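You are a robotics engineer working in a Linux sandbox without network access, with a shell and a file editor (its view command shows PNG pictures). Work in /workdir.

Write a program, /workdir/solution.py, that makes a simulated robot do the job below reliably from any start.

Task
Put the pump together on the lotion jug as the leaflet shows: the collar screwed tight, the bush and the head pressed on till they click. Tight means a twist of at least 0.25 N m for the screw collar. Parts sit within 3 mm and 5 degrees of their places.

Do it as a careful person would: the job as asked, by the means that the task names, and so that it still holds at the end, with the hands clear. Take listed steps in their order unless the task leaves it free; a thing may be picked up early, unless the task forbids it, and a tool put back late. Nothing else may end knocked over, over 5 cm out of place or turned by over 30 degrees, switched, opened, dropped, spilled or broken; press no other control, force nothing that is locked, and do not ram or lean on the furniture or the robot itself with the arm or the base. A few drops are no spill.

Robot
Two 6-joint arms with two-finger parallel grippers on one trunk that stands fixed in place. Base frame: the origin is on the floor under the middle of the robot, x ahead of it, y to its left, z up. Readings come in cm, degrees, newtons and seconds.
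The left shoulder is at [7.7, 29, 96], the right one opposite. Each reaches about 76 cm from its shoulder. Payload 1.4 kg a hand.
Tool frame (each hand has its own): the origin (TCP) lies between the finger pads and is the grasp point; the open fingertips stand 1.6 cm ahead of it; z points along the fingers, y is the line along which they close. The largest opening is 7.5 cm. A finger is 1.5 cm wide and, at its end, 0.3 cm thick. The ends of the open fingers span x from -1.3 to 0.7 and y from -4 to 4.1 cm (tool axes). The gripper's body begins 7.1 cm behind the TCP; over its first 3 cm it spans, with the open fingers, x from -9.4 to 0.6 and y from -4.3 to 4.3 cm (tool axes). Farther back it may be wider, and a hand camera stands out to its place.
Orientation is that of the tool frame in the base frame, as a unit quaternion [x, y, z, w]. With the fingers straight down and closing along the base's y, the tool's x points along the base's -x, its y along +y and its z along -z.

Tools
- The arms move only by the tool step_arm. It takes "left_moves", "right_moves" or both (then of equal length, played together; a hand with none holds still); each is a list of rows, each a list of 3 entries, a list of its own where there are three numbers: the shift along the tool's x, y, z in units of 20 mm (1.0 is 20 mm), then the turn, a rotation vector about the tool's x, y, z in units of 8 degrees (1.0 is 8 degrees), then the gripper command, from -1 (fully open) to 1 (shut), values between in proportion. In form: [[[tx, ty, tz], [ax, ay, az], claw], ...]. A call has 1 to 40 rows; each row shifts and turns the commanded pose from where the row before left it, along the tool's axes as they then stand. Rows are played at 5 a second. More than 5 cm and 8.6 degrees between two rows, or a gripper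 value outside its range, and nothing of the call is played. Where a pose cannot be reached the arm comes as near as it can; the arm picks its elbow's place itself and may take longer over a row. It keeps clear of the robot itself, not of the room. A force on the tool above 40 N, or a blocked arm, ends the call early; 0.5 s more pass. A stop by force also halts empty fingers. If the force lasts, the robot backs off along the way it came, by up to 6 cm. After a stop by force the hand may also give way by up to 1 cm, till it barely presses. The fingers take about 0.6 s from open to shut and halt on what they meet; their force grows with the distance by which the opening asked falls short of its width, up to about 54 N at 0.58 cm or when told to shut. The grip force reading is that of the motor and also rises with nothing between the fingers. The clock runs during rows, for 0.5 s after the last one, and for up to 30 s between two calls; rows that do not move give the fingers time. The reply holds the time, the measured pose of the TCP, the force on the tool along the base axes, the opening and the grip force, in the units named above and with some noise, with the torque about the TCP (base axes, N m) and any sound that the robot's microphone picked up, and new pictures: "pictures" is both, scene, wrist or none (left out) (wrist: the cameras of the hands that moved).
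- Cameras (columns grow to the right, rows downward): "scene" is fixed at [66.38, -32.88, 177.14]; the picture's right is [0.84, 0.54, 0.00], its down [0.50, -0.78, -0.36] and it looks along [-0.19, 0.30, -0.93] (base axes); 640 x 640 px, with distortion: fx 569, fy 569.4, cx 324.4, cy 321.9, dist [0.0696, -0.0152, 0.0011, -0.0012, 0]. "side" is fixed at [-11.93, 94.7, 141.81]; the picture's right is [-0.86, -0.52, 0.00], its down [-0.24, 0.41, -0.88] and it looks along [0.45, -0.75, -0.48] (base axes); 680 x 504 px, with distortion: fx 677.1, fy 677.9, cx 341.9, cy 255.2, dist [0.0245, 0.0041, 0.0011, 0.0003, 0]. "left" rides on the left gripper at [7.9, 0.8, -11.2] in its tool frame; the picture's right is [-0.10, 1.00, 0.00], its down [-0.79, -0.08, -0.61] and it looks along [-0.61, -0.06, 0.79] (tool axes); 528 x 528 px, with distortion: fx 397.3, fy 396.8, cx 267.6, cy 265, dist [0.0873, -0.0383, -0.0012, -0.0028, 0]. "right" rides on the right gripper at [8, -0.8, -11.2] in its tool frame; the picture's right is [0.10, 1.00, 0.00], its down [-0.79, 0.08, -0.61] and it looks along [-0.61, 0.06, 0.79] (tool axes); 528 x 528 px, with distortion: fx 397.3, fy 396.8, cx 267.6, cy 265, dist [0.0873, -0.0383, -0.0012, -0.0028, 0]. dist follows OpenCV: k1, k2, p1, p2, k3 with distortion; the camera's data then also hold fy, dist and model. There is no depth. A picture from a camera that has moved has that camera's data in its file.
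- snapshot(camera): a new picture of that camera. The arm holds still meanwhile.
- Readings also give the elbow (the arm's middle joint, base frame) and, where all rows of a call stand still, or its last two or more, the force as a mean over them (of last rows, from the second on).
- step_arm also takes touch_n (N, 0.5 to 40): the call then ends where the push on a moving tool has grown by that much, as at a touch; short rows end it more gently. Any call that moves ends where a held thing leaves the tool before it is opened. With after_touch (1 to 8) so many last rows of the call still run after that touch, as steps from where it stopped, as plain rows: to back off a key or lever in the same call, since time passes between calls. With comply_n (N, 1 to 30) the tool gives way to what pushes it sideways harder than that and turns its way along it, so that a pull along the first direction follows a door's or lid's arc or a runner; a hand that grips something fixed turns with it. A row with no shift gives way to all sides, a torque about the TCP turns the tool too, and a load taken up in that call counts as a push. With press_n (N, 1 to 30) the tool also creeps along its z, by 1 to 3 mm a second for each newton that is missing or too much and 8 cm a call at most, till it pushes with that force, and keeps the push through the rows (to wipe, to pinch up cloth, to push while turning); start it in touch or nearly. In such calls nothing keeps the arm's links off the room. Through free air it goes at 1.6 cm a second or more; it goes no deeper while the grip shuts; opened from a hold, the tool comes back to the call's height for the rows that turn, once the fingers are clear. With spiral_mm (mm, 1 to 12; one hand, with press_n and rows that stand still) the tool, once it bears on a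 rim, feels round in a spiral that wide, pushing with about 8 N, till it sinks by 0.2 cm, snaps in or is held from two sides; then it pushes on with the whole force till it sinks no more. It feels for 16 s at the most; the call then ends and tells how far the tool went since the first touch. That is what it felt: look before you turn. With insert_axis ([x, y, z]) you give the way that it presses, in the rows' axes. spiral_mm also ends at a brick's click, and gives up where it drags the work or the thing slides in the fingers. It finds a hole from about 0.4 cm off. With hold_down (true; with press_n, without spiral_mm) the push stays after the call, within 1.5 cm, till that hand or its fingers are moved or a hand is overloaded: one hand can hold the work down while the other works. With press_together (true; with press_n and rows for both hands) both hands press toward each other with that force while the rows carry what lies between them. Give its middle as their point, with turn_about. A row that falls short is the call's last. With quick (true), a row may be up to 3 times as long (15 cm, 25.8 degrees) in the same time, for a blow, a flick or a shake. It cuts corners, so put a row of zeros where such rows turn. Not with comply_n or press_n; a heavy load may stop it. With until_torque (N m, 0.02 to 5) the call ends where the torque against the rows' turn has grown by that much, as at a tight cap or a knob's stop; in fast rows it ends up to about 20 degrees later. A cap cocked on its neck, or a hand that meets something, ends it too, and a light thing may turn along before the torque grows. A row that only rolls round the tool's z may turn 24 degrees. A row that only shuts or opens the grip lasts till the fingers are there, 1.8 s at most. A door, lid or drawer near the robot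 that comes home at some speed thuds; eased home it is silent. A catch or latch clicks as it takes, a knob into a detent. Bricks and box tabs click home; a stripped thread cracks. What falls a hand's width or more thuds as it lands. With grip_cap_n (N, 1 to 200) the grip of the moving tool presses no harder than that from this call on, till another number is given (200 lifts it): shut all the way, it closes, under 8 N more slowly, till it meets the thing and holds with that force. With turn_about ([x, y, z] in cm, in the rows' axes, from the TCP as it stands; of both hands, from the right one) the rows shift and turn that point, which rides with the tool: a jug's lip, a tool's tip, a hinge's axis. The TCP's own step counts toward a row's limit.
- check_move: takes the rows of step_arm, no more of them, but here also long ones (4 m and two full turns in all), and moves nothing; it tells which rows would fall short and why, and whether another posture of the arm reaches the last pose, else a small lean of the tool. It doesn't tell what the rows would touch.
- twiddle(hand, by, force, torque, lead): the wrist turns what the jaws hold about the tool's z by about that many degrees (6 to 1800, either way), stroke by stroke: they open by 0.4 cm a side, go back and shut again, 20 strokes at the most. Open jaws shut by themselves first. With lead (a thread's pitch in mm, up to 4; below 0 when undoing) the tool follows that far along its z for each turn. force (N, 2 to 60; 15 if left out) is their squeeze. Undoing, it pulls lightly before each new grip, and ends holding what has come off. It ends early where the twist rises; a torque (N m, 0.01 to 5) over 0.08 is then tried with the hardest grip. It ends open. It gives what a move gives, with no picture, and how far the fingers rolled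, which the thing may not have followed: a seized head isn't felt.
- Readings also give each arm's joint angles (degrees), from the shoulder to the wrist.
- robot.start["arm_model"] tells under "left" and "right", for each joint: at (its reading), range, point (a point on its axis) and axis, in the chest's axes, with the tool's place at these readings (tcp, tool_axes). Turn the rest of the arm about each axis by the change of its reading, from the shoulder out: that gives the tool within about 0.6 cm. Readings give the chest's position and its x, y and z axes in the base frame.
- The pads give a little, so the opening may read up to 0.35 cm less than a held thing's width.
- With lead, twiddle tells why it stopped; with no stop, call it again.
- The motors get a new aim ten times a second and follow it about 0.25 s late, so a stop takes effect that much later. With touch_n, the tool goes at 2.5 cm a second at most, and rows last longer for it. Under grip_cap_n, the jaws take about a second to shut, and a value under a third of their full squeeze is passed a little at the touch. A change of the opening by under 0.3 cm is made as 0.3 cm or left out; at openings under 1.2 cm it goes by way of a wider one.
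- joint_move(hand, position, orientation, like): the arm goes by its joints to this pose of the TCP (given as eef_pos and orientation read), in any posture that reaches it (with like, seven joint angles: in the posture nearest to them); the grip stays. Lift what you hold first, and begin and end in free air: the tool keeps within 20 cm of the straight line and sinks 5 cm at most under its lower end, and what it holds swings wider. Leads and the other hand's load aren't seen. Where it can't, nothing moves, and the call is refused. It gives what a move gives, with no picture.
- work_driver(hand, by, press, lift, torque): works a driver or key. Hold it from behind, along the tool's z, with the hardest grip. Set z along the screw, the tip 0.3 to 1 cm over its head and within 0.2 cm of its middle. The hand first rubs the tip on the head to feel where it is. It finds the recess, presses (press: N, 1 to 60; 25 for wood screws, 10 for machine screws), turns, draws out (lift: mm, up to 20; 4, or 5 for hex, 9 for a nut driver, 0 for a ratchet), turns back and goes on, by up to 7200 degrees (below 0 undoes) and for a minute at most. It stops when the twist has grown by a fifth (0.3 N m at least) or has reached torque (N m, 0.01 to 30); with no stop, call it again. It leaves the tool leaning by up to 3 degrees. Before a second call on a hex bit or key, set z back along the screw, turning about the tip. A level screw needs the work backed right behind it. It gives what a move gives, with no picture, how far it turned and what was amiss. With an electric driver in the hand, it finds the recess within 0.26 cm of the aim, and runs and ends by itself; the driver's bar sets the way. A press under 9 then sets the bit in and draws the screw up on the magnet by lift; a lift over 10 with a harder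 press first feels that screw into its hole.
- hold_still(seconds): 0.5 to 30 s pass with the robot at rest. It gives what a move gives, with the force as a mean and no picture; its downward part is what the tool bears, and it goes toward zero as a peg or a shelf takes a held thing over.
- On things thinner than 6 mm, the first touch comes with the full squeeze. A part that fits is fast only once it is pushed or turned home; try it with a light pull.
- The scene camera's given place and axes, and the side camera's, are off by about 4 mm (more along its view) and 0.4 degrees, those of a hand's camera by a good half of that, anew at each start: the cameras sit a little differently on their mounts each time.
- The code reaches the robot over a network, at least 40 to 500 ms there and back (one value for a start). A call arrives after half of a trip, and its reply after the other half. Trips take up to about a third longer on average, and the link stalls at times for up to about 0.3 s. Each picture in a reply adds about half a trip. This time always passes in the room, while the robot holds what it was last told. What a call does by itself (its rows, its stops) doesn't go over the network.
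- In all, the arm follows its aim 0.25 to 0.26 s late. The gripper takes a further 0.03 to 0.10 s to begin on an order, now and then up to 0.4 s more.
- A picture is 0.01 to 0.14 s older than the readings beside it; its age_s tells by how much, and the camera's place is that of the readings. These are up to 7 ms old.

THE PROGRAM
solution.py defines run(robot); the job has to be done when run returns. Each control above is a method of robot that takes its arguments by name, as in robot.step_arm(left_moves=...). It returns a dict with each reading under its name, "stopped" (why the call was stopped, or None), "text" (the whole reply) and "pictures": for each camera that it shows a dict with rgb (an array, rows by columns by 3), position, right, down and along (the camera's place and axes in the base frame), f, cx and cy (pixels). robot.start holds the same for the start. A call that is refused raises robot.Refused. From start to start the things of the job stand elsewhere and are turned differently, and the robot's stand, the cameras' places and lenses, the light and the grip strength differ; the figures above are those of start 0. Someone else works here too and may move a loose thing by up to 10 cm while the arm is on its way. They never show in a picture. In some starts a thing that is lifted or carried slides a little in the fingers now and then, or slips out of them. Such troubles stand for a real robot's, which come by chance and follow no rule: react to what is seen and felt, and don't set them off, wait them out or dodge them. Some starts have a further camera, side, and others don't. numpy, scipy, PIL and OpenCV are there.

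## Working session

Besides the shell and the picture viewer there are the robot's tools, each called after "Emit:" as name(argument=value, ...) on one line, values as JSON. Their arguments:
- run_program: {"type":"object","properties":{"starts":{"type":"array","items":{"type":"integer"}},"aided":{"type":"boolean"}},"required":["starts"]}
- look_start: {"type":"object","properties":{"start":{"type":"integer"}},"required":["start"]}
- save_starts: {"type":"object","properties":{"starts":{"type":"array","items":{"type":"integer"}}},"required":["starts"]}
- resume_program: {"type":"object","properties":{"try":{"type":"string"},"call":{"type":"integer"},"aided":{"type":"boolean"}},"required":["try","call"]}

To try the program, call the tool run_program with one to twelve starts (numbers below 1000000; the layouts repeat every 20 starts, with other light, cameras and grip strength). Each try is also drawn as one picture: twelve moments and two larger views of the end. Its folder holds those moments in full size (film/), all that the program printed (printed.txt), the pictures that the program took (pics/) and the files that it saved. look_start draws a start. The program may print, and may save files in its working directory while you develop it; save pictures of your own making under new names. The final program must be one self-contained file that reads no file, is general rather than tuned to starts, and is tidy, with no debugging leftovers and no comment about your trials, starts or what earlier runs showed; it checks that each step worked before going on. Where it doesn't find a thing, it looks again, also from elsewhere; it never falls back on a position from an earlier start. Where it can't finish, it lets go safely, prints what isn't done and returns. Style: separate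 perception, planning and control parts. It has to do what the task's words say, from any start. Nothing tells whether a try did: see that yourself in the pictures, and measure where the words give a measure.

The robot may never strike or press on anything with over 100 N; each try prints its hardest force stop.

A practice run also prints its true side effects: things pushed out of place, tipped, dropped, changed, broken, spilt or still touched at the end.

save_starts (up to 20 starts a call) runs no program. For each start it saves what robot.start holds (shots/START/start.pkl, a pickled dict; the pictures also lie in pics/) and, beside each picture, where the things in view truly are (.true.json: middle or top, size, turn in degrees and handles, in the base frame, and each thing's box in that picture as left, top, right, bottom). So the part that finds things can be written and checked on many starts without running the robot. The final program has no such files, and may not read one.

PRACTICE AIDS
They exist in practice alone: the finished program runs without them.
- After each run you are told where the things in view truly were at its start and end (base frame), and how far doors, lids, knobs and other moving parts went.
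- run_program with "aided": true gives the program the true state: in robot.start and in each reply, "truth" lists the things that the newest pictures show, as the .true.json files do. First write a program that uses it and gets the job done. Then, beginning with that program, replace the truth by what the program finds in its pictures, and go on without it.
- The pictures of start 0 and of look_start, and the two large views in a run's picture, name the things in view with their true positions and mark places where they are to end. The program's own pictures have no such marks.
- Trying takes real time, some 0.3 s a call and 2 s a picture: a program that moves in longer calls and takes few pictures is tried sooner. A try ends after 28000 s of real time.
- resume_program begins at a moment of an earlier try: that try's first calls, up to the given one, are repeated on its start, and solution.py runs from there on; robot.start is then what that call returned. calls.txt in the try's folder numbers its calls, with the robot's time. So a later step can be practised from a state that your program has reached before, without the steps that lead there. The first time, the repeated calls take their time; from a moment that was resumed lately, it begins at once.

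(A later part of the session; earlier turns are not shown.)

```bash
cd /workdir && cat src/f_scene.py src/m_planner.py; cat dev/lib.py dev/truthy.py dev/viz.py dev/t5.py dev/t6.py
```

```text
# ======================================================================================
# Perception 3: the scene, kept up to date from readings and pictures
# ======================================================================================

def lens(hand):
    return hand + " camera"


def tilt(pose):
    return angle_between(pose[:3, 2], UP)


def doubts(name, shift, turn_degrees):
    """A covariance in a thing's own axes, without the turns that do not show."""
    form = PARTS[name].form if name in PARTS else "keyed"
    shown = [form != "ball"] * 2 + [form == "keyed" or name == "spring"]
    return spread(shift, np.broadcast_to(turn_degrees, 3) * shown)


class Scene:
    """Where everything is, as far as it has been seen."""

    def __init__(self, start):
        self.belief, self.openings, self.mounts = Belief(), {}, {}
        chest = frame(start["chest position"], Rotation.from_matrix(np.array(start["chest axes"]).T).as_matrix())
        for hand in HANDS:
            reading = tool_pose(start, hand)
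            self.belief.add_arm(hand, ArmErrors(Chain(start["arm_model"][hand], chest), reading))
            self.mounts[hand] = inv(reading) @ Picture(start["pictures"][hand]).told_pose
            self.belief.put(lens(hand), self.mounts[hand], spread(0.22, 0.25), hand)
            self.openings[hand] = start[hand + "_grip_width"]
        self.belief.put("scene camera", Picture(start["pictures"]["scene"]).told_pose, spread((0.5, 0.5, 0.9), 0.5))
        self.arms = self.belief.arms

    def note(self, reply):
        for hand in HANDS:
            before = self.arms[hand].q
            self.arms[hand].read(tool_pose(reply, hand))
            self.belief.arm_moved(hand, np.maximum(np.abs(self.arms[hand].q - before) - 0.08 * DEG, 0))
            self.openings[hand] = reply[hand + "_grip_width"]

    def pose(self, name):
        return self.belief.pose(name)

    def knows(self, name):
        return name in self.belief.poses

    def things(self, without=()):
        return [name for name in SHAPES if self.knows(name) and name not in without]

    def held_by(self, hand):
        return next((name for name in PARTS if self.belief.parents.get(name) == hand), None)

    def hand_solids(self, hand):
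        tool = self.pose(hand)
        fingers = [(shape, tool @ frame([0, side * self.openings[hand] / 2, 0])) for shape, side in zip(FINGERS, SIDES)]
        return fingers + [(PALM, tool), (CAMERA_BODY, tool @ self.mounts[hand])]

    def arm_solids(self, hand):
        joints = self.arms[hand].chain.links(self.arms[hand].q)[1]
        limbs = [(LIMB, frame(a, rot_between(UP, b - a))) for a, b in zip(joints[1:3], joints[2:4])]
        return self.hand_solids(hand) + limbs

    def solids(self, without=()):
        return [(SHAPES[name], self.pose(name)) for name in self.things(without)]

    def support(self, points):
        """The height of the table or board under each point."""
        heights = np.full(np.shape(points)[:-1], TABLE)
        for name in self.things():
            if name.endswith("board"):
                local = apply(inv(self.pose(name)), points)
                heights[np.abs(local[..., :2]).max(-1) < 12.75] = TABLE + BOARD_THICKNESS
        return heights


class View:
    """A picture together with the scene that it shows."""

    def __init__(self, scene, source, data):
        self.scene, self.belief, self.source, self.camera = scene, scene.belief, source, lens(source)
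        self.picture = Picture(data)
        if source in HANDS:
            scene.arms[source].read(self.picture.told_pose @ inv(scene.mounts[source]))

    @property
    def pose(self):
        return self.belief.pose(self.camera)

    def hider(self, without=()):
        """A test for which points (in the camera's frame) lie behind something else."""
        solids = self.scene.solids(without)
        for hand in HANDS:
            solids += self.scene.hand_solids(hand)[:2] if hand == self.source else self.scene.arm_solids(hand)
        camera = self.pose
        solids = [(shape, inv(pose) @ camera) for shape, pose in solids]

        def hidden(points):
            behind = (points[:, 1] > 0.27 * points[:, 2]) & (self.source in HANDS)
            for shape, back in solids:
                if not behind.all():
                    behind[~behind] = shape.blocks(apply(back, points[~behind]), back[:3, 3])
            return behind
        return hidden

    def relief(self, name):
        return self.picture.wires if name == "spring" else self.picture.edges

    def fit(self, name, guess=None, covariance=None):
        if guess is None:
            guess, covariance = self.belief.between(self.camera, name)[0], self.belief.doubt(self.camera, name)
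        return Fitter(self.picture, self.relief(name), SHAPES[name], guess, covariance, self.hider([name])).best()

    def take_in(self, name, fit):
        distance, pixel = np.linalg.norm(fit.pose[:3, 3]), fit.pose[2, 3] / self.picture.focal[0]
        size = min(SHAPES[name].radius, 0.25 * distance)
        nuisance = spread(0.005 + 0.08 * abs(pixel), 0.2 * abs(pixel) / size / DEG)
        nuisance[:3, :3] += np.outer(fit.pose[:3, 3], fit.pose[:3, 3]) * (0.2 * pixel / size) ** 2
        self.belief.absorb(self.camera, name, fit, nuisance)

    def measure(self, name):
        """Refines a known thing's pose. Gives True if it is there, False if not, None if one cannot tell."""
        fit = self.fit(name)
        if fit.count < 14 or fit.share_seen < 0.2:
            return None
        if fit.support < 0.45 or fit.surprise > 30:
            return False if fit.share_seen > 0.5 else None
        self.take_in(name, fit)
        return True

    def study(self, names):
        return {name: self.measure(name) for name in names if self.scene.knows(name)}

    def calibrate(self):
        """Finds from the empty fingers how the hand's camera sits on its mount."""
        half = self.scene.openings[self.source] / 2
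        fingers = Shape([Hull(solid.corners() + [0, side * half, 0])
                         for shape, side in zip(FINGERS, SIDES) for solid in shape.solids], 0.1, 3.0)
        fingers.creased[:] = False
        guess, covariance = self.belief.between(self.camera, self.source)[0], self.belief.doubt(self.camera, self.source)
        fit = Fitter(self.picture, self.picture.edges, fingers, guess, covariance,
                     lambda points: points[:, 1] > 0.25 * points[:, 2]).best()
        if fit.support > 0.4:
            self.belief.absorb(self.camera, self.source, fit, spread(0.015, 0.08))
        return fit.support > 0.4
# ======================================================================================
# Planning: clearance, routes, grasps and viewpoints
# ======================================================================================

BITES = ((-0.2, 0.0), (-0.1, 0.45), (0.0, 0.8), (0.15, 1.05))       # x and z of the spot on the pads
APPROACH = 5.0
FLIP = spin(np.pi, (1, 0, 0))


def thinned(points, spacing):
    return points[np.unique(np.round(points / spacing), axis=0, return_index=True)[1]]


def finger_points(shape):
    points = np.vstack([shape.corners, shape.edges[shape.creased, 0], shape.skin[:, 0]])
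    near_tip = points[:, 2] > -1.5
    return np.vstack([shape.corners, thinned(points[near_tip], 0.45), thinned(points[~near_tip], 1.2)])


FINGER_POINTS = [finger_points(shape) for shape in FINGERS]
PALM_POINTS = thinned(np.vstack([PALM.edges[:, 0], PALM.skin[:, 0]]), 2.0)
CAMERA_POINTS = np.vstack([CAMERA_BODY.corners, CAMERA_BODY.edges[:, 0]])


def pad_points(opening):
    return np.vstack([points + [0, side * opening / 2, 0] for points, side in zip(FINGER_POINTS, SIDES)])


class Room:
    """What one hand has to keep clear of."""

    def __init__(self, scene, hand, without=(), extra=(), with_other_arm=True):
        solids = scene.solids([*without, scene.held_by(hand)]) + list(extra)
        solids += scene.arm_solids(other(hand)) if with_other_arm else []
        self.solids = [(solid, inv(pose), apply(pose, solid.centre)) for shape, pose in solids for solid in shape.solids]
        self.body = np.vstack([PALM_POINTS, apply(scene.mounts[hand], CAMERA_POINTS)])

    def distance(self, points, enough=3.0):
        nearest = min(enough, points[:, 2].min() - TABLE)
        low, high = points.min(0), points.max(0)
        for solid, back, centre in self.solids:
            if np.linalg.norm(centre - np.clip(centre, low, high)) < solid.radius + nearest:
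                near = points[np.sum((points - centre) ** 2, 1) < (solid.radius + max(nearest, 0)) ** 2]
                if len(near):
                    nearest = min(nearest, solid.distance(apply(back, near)).min())
        return float(nearest)

    def clearance(self, tools, opening, load=np.zeros((0, 3)), enough=3.0):
        """The least gap around the hand, and what it carries, at these poses of the tool."""
        front = np.vstack([pad_points(opening), load])
        for tool in np.reshape(tools, (-1, 4, 4)):
            enough = self.distance(apply(tool, front), enough)
            enough = self.distance(apply(tool, self.body), enough + 0.3) - 0.3
        return enough


def plan_route(scene, hand, goal):
    """Joint waypoints to the goal: straight if that is free, else with the arm lifted between."""
    arm, room, held = scene.arms[hand], Room(scene, hand), scene.held_by(hand)
    load = apply(scene.belief.poses[held], thinned(SHAPES[held].skin[:, 0], 0.9)) if held else np.zeros((0, 3))

    @cache
    def waypoint(end, lift):
        q = (arm.q, goal)[end] + np.array([0, -1, 0, 0.7, 0, 0]) * lift * DEG
        return np.clip(q, arm.chain.limits[0] + 2 * DEG, arm.chain.limits[1] - 2 * DEG) if lift else q

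    @cache
    def free(a, b):
        a, b = waypoint(*a), waypoint(*b)
        shares = np.linspace(0, 1, int(np.abs(b - a).max() / (3 * DEG)) + 2)
        return room.clearance([arm.pose_at(a + share * (b - a)) for share in shares], scene.openings[hand], load)

    ends = [free((end, 0), (end, 0)) for end in (0, 1)]
    best = (-np.inf, None)
    for first, last in sorted(product((0, 5, 11, 19, 30), repeat=2), key=lambda lifts: sum(lifts) + max(lifts)):
        stops = [(0, 0), (0, first), (1, last), (1, 0)]
        wanted = [0.7 * ends[0], min(2.0, 0.7 * ends[0] + first, 0.7 * ends[1] + last), 0.7 * ends[1]]
        spare = min(free(a, b) - min(want, want / 0.7) for a, b, want in zip(stops, stops[1:], wanted))
        if spare > best[0]:
            best = (spare, [waypoint(*stop) for stop in dict.fromkeys(stops)][1:])
        if spare > -0.02:
            break
    return best[1]


@dataclass
class Hold:
    """A way to hold a part: the tool in the part's frame, short of the part's own symmetry."""
    tool: np.ndarray
    width: float
    cost: float


@cache
def holds(name):
    part, found = PARTS[name], []
    if part.form == "ball":
        return [Hold(frame([-x, 0, -z]), part.grips[0][1], 0.1 * z) for x, z in BITES]
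    arounds = [a for a in range(-180, 180, 15) if min(abs(a), 180 - abs(a)) < part.sway] if part.form == "keyed" else [0]
    for (rank, (height, width)), around, lean, (x, z) in product(enumerate(part.grips), arounds, range(-150, 151, 10), BITES):
        tool = frame([0, 0, height]) @ pointing(around * DEG, lean * DEG) @ frame([-x, 0, -z])
        if (part.shape.distance(apply(tool, pad_points(width + 0.3))).min() > 0.06
                and PALM.distance(apply(inv(tool), part.shape.corners)).min() > 0.3):
            found.append(Hold(tool, width, 0.4 * rank + 0.4 * z + 0.3 * abs(np.sin(around * DEG))))
    return found


@cache
def symmetries(name):
    """The changes of a part's frame that leave it the same."""
    part, azimuths = PARTS[name], np.arange(0, 360, 10) * DEG
    if part.form == "ball":
        return np.array([pointing(azimuth, lean * DEG) for azimuth in azimuths for lean in range(0, 61, 10)])
    same = [spin(azimuth) for azimuth in azimuths] if part.form == "round" else [np.eye(4)]
    return np.array(same + [FLIP @ T for T in same if part.reversible])


def lifted(tools, height):
    return frame([0, 0, height]) @ tools


def backed(tools, distance):
    return tools @ frame([0, 0, -distance])


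def posture_cost(arm, tools, others):
    """How awkward the tool's poses are for the arm, given the other poses that go with each."""
    q, room = arm.solve(tools)
    for poses in others:
        room = np.minimum(room, arm.solve(poses)[1])
    cost = (2.0 * np.maximum(1 - room / (14 * DEG), 0) ** 2 + 0.15 * q[..., 5] ** 2 + 0.5 * (q[..., 4] - np.pi / 2) ** 2
            + 8.0 * tools[..., 2, 1] ** 2)
    return np.where((room > 1.5 * DEG) & (np.abs(tools[..., 2, 1]) < 0.45), cost, np.inf)


def tightness_cost(clearance, wanted):
    return 1.5 * max(1 - clearance / wanted, 0) ** 2 + 12 * max(0.08 - clearance, 0)


@dataclass
class Stance:
    """Where the tool is as the fingers shut or open, and how wide they are to be when open."""
    tool: np.ndarray
    opening: float
    cost: float
    height: float = 0.0


class Site:
    """A place where a part is to be taken or left; all its holds are rated roughly, the best of them closely."""

    def __init__(self, scene, hand, name, pose):
        self.part, self.holds = PARTS[name], holds(name)
        self.room = Room(scene, hand, [name], with_other_arm=False)
        pose = frame(pose[:3, 3]) if self.part.form == "ball" else pose
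        self.tools = (pose @ symmetries(name))[None] @ np.array([hold.tool for hold in self.holds])[:, None]
        self.rough = np.full(self.tools.shape[:2], np.inf)
        likely = (self.tools[..., 2, 2] < 0.05) & (np.abs(self.tools[..., 2, 1]) < 0.45)
        self.rough[likely] = self.rate_roughly(scene.arms[hand], self.tools[likely])
        self.known = {}

    def stance(self, index):
        if index not in self.known:
            best = Stance(None, 0, np.inf)
            for k in np.argsort(self.rough[index]):
                if self.rough[index, k] >= best.cost:
                    break
                stance = self.rate_closely(self.tools[index, k], self.holds[index])
                stance.cost += self.rough[index, k]
                best = min(best, stance, key=lambda each: each.cost)
            self.known[index] = best
        return self.known[index]


class OnTable(Site):
    CORNERS = np.array([(0.67, 0, 1.46, 1), (-0.41, 0, 1.46, 1), (-1.55, 0, 0.3, 1), (9.6, 0, -11.2, 1), (-9.5, 0, -4.8, 1)])

    def __init__(self, scene, hand, name, pose):
        self.floor, self.back = float(scene.support(pose[:3, 3])), inv(pose)
        super().__init__(scene, hand, name, pose)

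    def rate_roughly(self, arm, tools):
        lowest = (tools[:, 2] @ self.CORNERS.T).min(1)
        cost = posture_cost(arm, tools, [lifted(tools, 2.5), backed(tools, APPROACH)]) + 1.2 * (1 + tools[:, 2, 2])
        return np.where(lowest > TABLE + 0.05, cost, np.inf)

    def rate_closely(self, tool, hold):
        stances = []
        for slack, cost in ((1.5, 0.0), (0.8, 0.5)):
            opening = min(hold.width + slack, WIDEST)
            clearance = self.room.clearance([tool, backed(tool, 1.5), backed(tool, APPROACH)], opening, enough=0.5)
            clearance = min(clearance, self.room.clearance(tool, hold.width, enough=0.5))
            stances.append(Stance(tool, opening, cost + tightness_cost(clearance, 0.45)))
            if clearance > 0.25:
                break
        return min(stances, key=lambda stance: stance.cost)


class OnJug(Site):
    def rate_roughly(self, arm, tools):
        top = max(self.part.meets, self.part.let_go[-1])
        cost = posture_cost(arm, lifted(tools, self.part.let_go[0]), [lifted(tools, top + 1.5)])
        upright = np.abs(tools[:, 2, 1]) < 0.05
        return np.where(upright, cost + 1.5 * (np.arccos(-tools[:, 2, 2]) - 20 * DEG) ** 2, np.inf)

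    def rate_closely(self, tool, hold):
        stances, opening = [], min(hold.width + 1.0, WIDEST)
        for rank, height in enumerate(self.part.let_go):
            pose = lifted(tool, height)
            clearance = min(self.room.clearance(pose, width, enough=0.3) for width in (hold.width, opening))
            stances.append(Stance(tool, opening, 0.25 * rank + tightness_cost(clearance, 0.25), height))
            if clearance > 0.2:
                break
        return min(stances, key=lambda stance: stance.cost)


@dataclass
class Transfer:
    hand: str = None
    hold: Hold = None
    take: Stance = None
    leave: Stance = None
    cost: float = np.inf


def plan_transfer(hand, source, target, limit=9.0):
    """The best way for a hand to take a part from one site to another."""
    rough = np.array([hold.cost for hold in source.holds]) + source.rough.min(1) + target.rough.min(1)
    best = Transfer(cost=limit)
    for index in np.argsort(rough):
        if rough[index] >= best.cost:
            break
        hold, take = source.holds[index], source.stance(index)
        if hold.cost + take.cost + target.rough[index].min() < best.cost:
            leave = target.stance(index)
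            best = min(best, Transfer(hand, hold, take, leave, hold.cost + take.cost + leave.cost),
                       key=lambda transfer: transfer.cost)
    return best


def seat_pose(scene, name):
    """Where a part is to end: upright over the neck, its front toward the label."""
    return scene.pose("jug") @ frame([0, 0, PARTS[name].seat]) @ spin(np.pi)


def plan_fitting(scene, name, pose, limit=9.0):
    transfers = [plan_transfer(hand, OnTable(scene, hand, name, pose), OnJug(scene, hand, name, seat_pose(scene, name)), limit)
                 for hand in HANDS]
    return min(transfers, key=lambda transfer: transfer.cost)


def plan_view(scene, hand, point, distance, lean=25, away_from=(), azimuth=None):
    """Joint angles from which the hand's camera has the point in the free part of its picture.

    The hand keeps clear of the solids given as away_from, and comes as near as it can to the azimuth.
    """
    arm = scene.arms[hand]
    room = Room(scene, hand, extra=away_from, with_other_arm=not away_from)
    azimuth = heading(point - arm.chain.base) if azimuth is None else azimuth
    options = np.array(list(product(np.arange(-90, 91, 10) * DEG, np.arange(-5, 61, 5) * DEG, distance * np.array([1, 1.15, 1.35, 1.7, 2.2]))))
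    spot = scene.mounts[hand][:3, :3] @ unit([0, -0.3, 1])
    tools = np.array([frame(point) @ pointing(azimuth + turn, slant) @ frame(-scene.mounts[hand][:3, 3] - far * spot)
                      for turn, slant, far in options])
    costs = (posture_cost(arm, tools, []) + 3 * options[:, 0] ** 2 + 3 * (options[:, 1] - lean * DEG) ** 2
             + 2 * (options[:, 2] / distance - 1))
    for index in np.argsort(costs)[:np.isfinite(costs).sum()]:
        if room.clearance(tools[index], scene.openings[hand]) > 2.0:
            return arm.solve(tools[index])[0]
    return None
import glob,pickle,json,sys,time,os
sys.path.insert(0,'/workdir/dev')
from viz import *
for _f in ['/workdir/src/_head.py']+sorted(glob.glob('/workdir/src/[a-z]_*.py')):
    exec(compile(open(_f).read(),_f,'exec'))
np.set_printoptions(precision=2,suppress=True,linewidth=200)

def load_start(s): return pickle.load(open(f'/workdir/shots/{s}/start.pkl','rb'))
def truth(s):
    T={}
    for c in ['scene','left','right','side']:
        f=f'/workdir/shots/{s}/pics/000_{c}.true.json'
        if not os.path.exists(f): continue
        for t in json.load(open(f))['things']:
            n=t['name']
            if n=='parts board': n='left board' if t['size'][2]>3 else 'right board'
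            T[n]=t
    return T
NAME={'neck gasket':'gasket','pump barrel':'barrel','steel ball':'steel ball','pump spring':'spring','pump piston':'piston','guide bush':'bush','screw collar':'collar','blue ball':'blue ball','lock clip':'clip','pump head':'head','lotion jug':'jug','jug holder':'holder','left board':'left board','right board':'right board'}
def short(t):
    if t['name']=='parts board': return 'left board' if t['size'][2]>3 else 'right board'
    return NAME.get(t['name'])
def true_pose(n,t):
    c=np.array(t['centre'],float);y=t['yaw']*DEG
    if 'board' in n: return frame([c[0],c[1],74.8])@spin(y+np.pi/2)
    if n=='holder': return frame([c[0],c[1],74])
    if n=='jug': return frame([c[0],c[1],86.6])@spin(y+np.pi/2)
    if n in('barrel','piston','spring','bush','collar') and t['tilt']>45: return frame(c)@spin(y-np.pi/2)@spin(t['tilt']*DEG,ACROSS)
    if n=='head': return frame(c)@spin(y-np.pi/2)@frame([-1.85,0,0])
    if n=='clip': return frame(c)@spin(y-np.pi/2)@frame([.72,0,0])
    return frame(c)
def true_point(n,T):
    return apply(T,{'head':[1.85,0,0],'clip':[-.72,0,0],'jug':[0,0,-5.75],'holder':[0,0,1.5],'left board':[0,0,1.3],'right board':[0,0,.2]}.get(n,[0,0,0]))
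def truth2(s): return {NAME[n]:t for n,t in truth(s).items() if n in NAME}
import cv2,numpy as np
def crop(rgb,x0,y0,x1,y1,k,grid=0,gamma=0.6):
    im=cv2.warpAffine(np.ascontiguousarray(rgb[:,:,::-1]),np.array([[k,0,-x0*k],[0,k,-y0*k]],float),(int((x1-x0)*k),int((y1-y0)*k)),flags=cv2.INTER_CUBIC)
    im=(255*(im/255.)**gamma).astype('uint8')
    if grid:
        for x in range(-(-x0//grid)*grid,x1,grid):
            cv2.putText(im,str(x),(int((x-x0)*k),12),0,.4,(0,255,255),1)
            for y in range(-(-y0//grid)*grid,y1,grid): cv2.circle(im,(int((x-x0)*k),int((y-y0)*k)),1,(0,0,255),-1)
        for y in range(-(-y0//grid)*grid,y1,grid): cv2.putText(im,str(y),(0,int((y-y0)*k)),0,.4,(0,255,255),1)
    return im
def dots(im,uv,x0,y0,k,c=(0,0,255),r=1):
    for u in uv: cv2.circle(im,(int(round((u[0]-x0)*k*8)),int(round((u[1]-y0)*k*8))),int(r*8),c,-1,cv2.LINE_AA,3)
def sheet(ims,n,path='/workdir/pics/v.png'):
    h=max(i.shape[0] for i in ims);w=max(i.shape[1] for i in ims)
    ims=[np.pad(i,((0,h-i.shape[0]),(0,w-i.shape[1]),(0,0))) for i in ims]
    while len(ims)%n: ims.append(ims[0]*0)
    cv2.imwrite(path,np.vstack([np.hstack(ims[i:i+n]) for i in range(0,len(ims),n)]))
import sys;sys.path.insert(0,'/workdir/dev')
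from lib import *
exec(open('/workdir/dev/truthy.py').read())
rng=np.random.default_rng(0);SUP={}
for s in map(int,sys.argv[1:]):
    st=load_start(s);T=truth2(s);sc=Scene(st);B=sc.belief;t0=time.time()
    for h in HANDS: print(h,View(sc,h,st['pictures'][h]).calibrate(),gap(pickle.load(open('/workdir/dev/mounts.pkl','rb'))[s,h],B.poses[lens(h)])*[1,1,1,57,57,57])
    for n,t in T.items():
        if 0<t['tilt']<45 or (n=='head' and t['tilt']): continue
        C=doubts(n,(.6,.6,.01),(.01,.01,0.1 if n=='holder' else 2 if n!='spring' else 100)) if not t['tilt'] else doubts(n,.4,5)
        B.put(n,true_pose(n,t)@frame(rng.normal(size=3)*[.3,.3,0]),C)
    L=pickle.load(open(f'/workdir/runs/006_start{s}/log.pkl','rb'))
    for l in L:
        sc.note(l[3]);v=View(sc,l[1],l[2]['pictures'][l[1]]);out=[]
        for n in sc.things():
            f=v.fit(n)
            if f.count<14 or f.share_seen<.2: continue
            SUP.setdefault(n,[]).append((f.support,f.surprise))
            if f.support>.45 and f.surprise<30: v.take_in(n,f)
            else: out.append('%s %.2f/%.0f/%d/%.1f'%(n,f.support,f.surprise,f.count,f.share_seen))
        if out and 0: print(l[0],out)
    print(s,'time/pic',(time.time()-t0)/len(L),{n:(true_point(n,sc.pose(n))-T[n]['centre']).round(2).tolist() for n in sc.things()})
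for n,x in SUP.items(): x=np.array(x);print(n,len(x),np.percentile(x[:,0],[2,10,50,90]),np.percentile(x[:,1],[50,90,98]))
import sys;sys.path.insert(0,'/workdir/dev')
from lib import *
exec(open('/workdir/dev/truthy.py').read())
def describe(t):
    if t.hand is None: return 'NONE'
    f=lambda T:'%.0f/%.0f'%(heading(np.cross(T[:3,1],UP))/DEG,np.arccos(-T[2,2])/DEG)
    return '%s %.1f %s>%s h%.1f'%(t.hand[0],t.cost,f(t.take.tool),f(t.leave.tool),t.leave.height)
def true_scene(s):
    st=load_start(s);T=truth2(s);sc=Scene(st)
    for n,t in T.items(): sc.belief.put(n,true_pose(n,t),doubts(n,.1,1))
    return sc,T
if __name__=='__main__':
  for s in map(int,sys.argv[1:]):
    sc,T=true_scene(s);t0=time.time();out=[]
    if 'jug' not in T: print(s,'no jug');continue
    for n in PARTS:
        if n in T: out.append(n[:4]+': '+describe(plan_fitting(sc,n,sc.pose(n))))
        sc.belief.put(n,seat_pose(sc,n),doubts(n,.1,1))
    print(s,'%.0fs'%(time.time()-t0),' | '.join(out),flush=True)
```

View /workdir/start0/pics/000_scene.png

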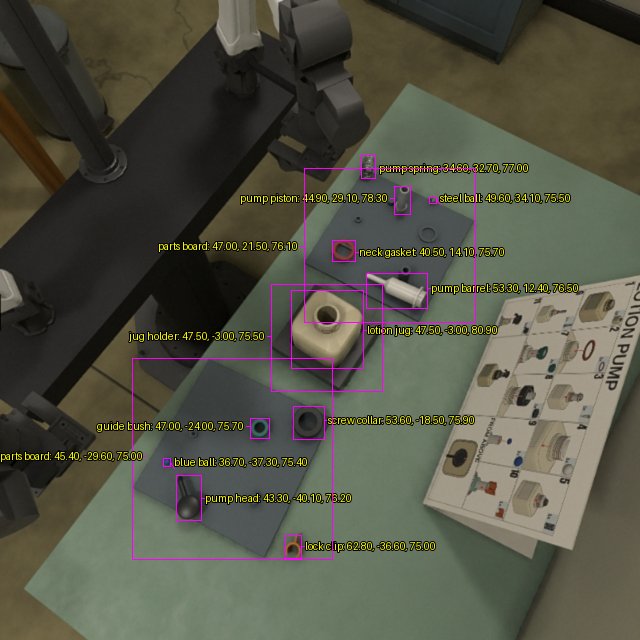

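```bash
cd /workdir && cat solution.py dev/base.py; python -c "
import json
for t in json.load(open('shots/0/pics/000_scene.true.json'))['things']: print({k:v for k,v in t.items() if k!='box'})
"
```

```text
exec(open('/workdir/dev/lib.py').read())
exec(open('/workdir/dev/base.py').read());exec(open('/workdir/dev/kin.py').read())
def run(robot):
    b=Bot2(robot);h='right';rng=np.random.default_rng(0)
    ch=Chain(robot.start['arm_model'][h],frame([0,0,96]));log={}
    b.go(h,[45,-8,97],tool(30,30))
    S=dict(qc=ch.solve(tool_pose(b.last,h),joint_angles(b.last,h)));q0=S['qc'].copy()
    def play(name,qs):
        rows=[]
        for q in qs:
            D=inv(ch.pose(S['qc']))@ch.pose(q);S['qc']=q;rows.append([D[:3,3]/2,rot_vector(D)/DEG/8,-1])
        r=b.step(h,rows);log.setdefault(name,[]).append((S['qc'],tool_pose(r,h),joint_angles(r,h),r[h+'_force']))
    for k in range(10): play('zero',[q0])
    for k in range(6):
        r=robot.hold_still(seconds=1);log.setdefault('hold',[]).append((S['qc'],tool_pose(r,h),joint_angles(r,h),r[h+'_force']))
    d=np.array([.2,.35,.3,.6,.55,.65])*DEG*[1,1,-1,1,1,1]
    for k in range(12):
        q=q0+rng.normal(size=6)*.4*DEG
        play('dither',[q+d*a for a in (2.5,2.5,-2,-2,1.6,1.6,-1.3,-1.3,1,1,-.7,-.7,.4,0)])
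    for k in range(12):
        q=q0+rng.normal(size=6)*.4*DEG
        play('dither2',[q+d*a for a in (4,-3.5,3,-2.6,2.2,-1.8,1.5,-1.2,.9,-.6,.3,0)])
    P0=ch.pose(q0)
    for n in (2,10):
      for k in range(8):
        play('up%d'%n,[ch.solve(frame([0,0,2*a])@P0,q0) for a in(.5,1)])
        play('down%d'%n,[ch.solve(frame([0,0,2*(1-a)])@P0,q0) for a in np.arange(1,n+1)/n])
    for k in range(20): play('stair',[ch.solve(frame([0,0,-.15*k])@P0,q0)])
    pickle.dump((robot.start['arm_model'][h],log),open('log.pkl','wb'))
import numpy as np, cv2, pickle, os, time, sys
from scipy.spatial.transform import Rotation as Rot
np.set_printoptions(precision=2, suppress=True, linewidth=200)
DOWN=np.diag([-1.,1,-1])
def Rz(d): return Rot.from_euler('z',d,degrees=True).as_matrix()
def Ry(d): return Rot.from_euler('y',d,degrees=True).as_matrix()
def Rx(d): return Rot.from_euler('x',d,degrees=True).as_matrix()
def rv(R): return np.degrees(Rot.from_matrix(R).as_rotvec())
def vr(v): return Rot.from_rotvec(np.radians(v)).as_matrix()
class Bot:
    def __init__(s,robot):
        s.r=robot; s.last=robot.start; s.g={'left':-1,'right':-1}; s.log=[]
    def pose(s,h):
        return np.array(s.last[h+'_eef_pos']),Rot.from_quat(s.last[h+'_orientation']).as_matrix()
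    def rows(s,p0,R0,p1,R1,g,step=2.5,ang=7,n=None):
        w=rv(R0.T@R1); d=p1-p0
        n=n or int(max(1,np.ceil(np.linalg.norm(d)/step),np.ceil(np.linalg.norm(w)/ang)))
        out=[];R=R0
        for i in range(n):
            out.append([list(R.T@d/n/2),list(w/n/8),g]); R=R@vr(w/n)
        return out
    def step(s,h,rows,**k):
        k.setdefault('pictures','none')
        for i in range(0,len(rows),40):
            s.last=s.r.step_arm(**{h+'_moves':[[[float(x) for x in a],[float(x) for x in b],float(c)] for a,b,c in rows[i:i+40]]},**k)
            if s.last['stopped']: print('STOP',s.last['stopped']); break
        return s.last
    def move(s,h,p,R,**k):
        p0,R0=s.pose(h); kk={a:k.pop(a) for a in ('step','ang','n') if a in k}
        s.step(h,s.rows(p0,R0,np.array(p,float),R,s.g[h],**kk),**k)
        p1,R1=s.pose(h)
        print('move',h,'t',s.last['time'],'aim',np.array(p,float),'err',p1-p,'rot',rv(R1@R.T),'F',s.last[h+'_force'],'q',s.last[h+'_joint angles'])
        return s.last
    def snap(s,c,name):
        r=s.r.snapshot(camera=c)
        s.log.append((name,c,{k:v for k,v in r.items()},{k:v for k,v in s.last.items() if k!='pictures'}))
        return r
    def save(s): pickle.dump(s.log,open('log.pkl','wb'))
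{'name': 'neck gasket', 'centre': [40.5, 14.1, 75.7], 'size': [4.4, 4.4, 0.3], 'yaw': -87.0, 'tilt': 0, 'foot_top_z': [75.6, 75.9]}
{'name': 'pump barrel', 'centre': [53.3, 12.4, 76.5], 'size': [4.4, 4.4, 12.1], 'yaw': 94.0, 'tilt': 84, 'foot_top_z': [73.7, 79.3]}
{'name': 'steel ball', 'centre': [49.6, 34.1, 75.5], 'size': [1.4, 1.4, 1.4], 'yaw': -85.0, 'tilt': 0, 'foot_top_z': [74.8, 76.2]}
{'name': 'pump spring', 'centre': [34.6, 32.7, 77.0], 'size': [2.5, 2.5, 4.5], 'yaw': -92.0, 'tilt': 0, 'foot_top_z': [74.8, 79.3]}
{'name': 'pump piston', 'centre': [44.9, 29.1, 78.3], 'size': [2.6, 2.6, 7.0], 'yaw': 63.0, 'tilt': 0, 'foot_top_z': [74.8, 81.8]}
{'name': 'blue ball', 'centre': [36.7, -37.3, 75.4], 'size': [1.2, 1.2, 1.2], 'yaw': -35.0, 'tilt': 0, 'foot_top_z': [74.8, 76.0]}
{'name': 'lock clip', 'centre': [62.8, -36.6, 75.0], 'size': [2.6, 3.3, 2.0], 'yaw': 19.0, 'tilt': 0, 'foot_top_z': [74.0, 75.9]}
{'name': 'guide bush', 'centre': [47.0, -24.0, 75.7], 'size': [3.2, 3.2, 1.8], 'yaw': 98.0, 'tilt': 0, 'foot_top_z': [74.8, 76.6]}
{'name': 'screw collar', 'centre': [53.6, -18.5, 75.9], 'size': [5.4, 5.4, 2.3], 'yaw': 55.0, 'tilt': 0, 'foot_top_z': [74.8, 77.1]}
{'name': 'pump head', 'centre': [43.3, -40.1, 76.2], 'size': [3.8, 7.5, 2.8], 'yaw': -123.0, 'tilt': 0, 'foot_top_z': [74.8, 77.6]}
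{'name': 'parts board', 'centre': [47.0, 21.5, 76.1], 'size': [25.6, 25.6, 4.2], 'yaw': -87.0, 'tilt': 0, 'foot_top_z': [74.0, 78.2]}
{'name': 'lotion jug', 'centre': [47.5, -3.0, 80.9], 'size': [10.4, 10.4, 11.5], 'yaw': -90.0, 'tilt': 0, 'foot_top_z': [75.1, 86.6]}
{'name': 'jug holder', 'centre': [47.5, -3.0, 75.5], 'size': [15.0, 15.0, 3.0], 'yaw': -90.0, 'tilt': 0, 'foot_top_z': [74.0, 77.0]}
{'name': 'parts board', 'centre': [45.4, -29.6, 75.0], 'size': [25.6, 25.6, 2.0], 'yaw': -83.0, 'tilt': 0, 'foot_top_z': [74.0, 76.0]}
```

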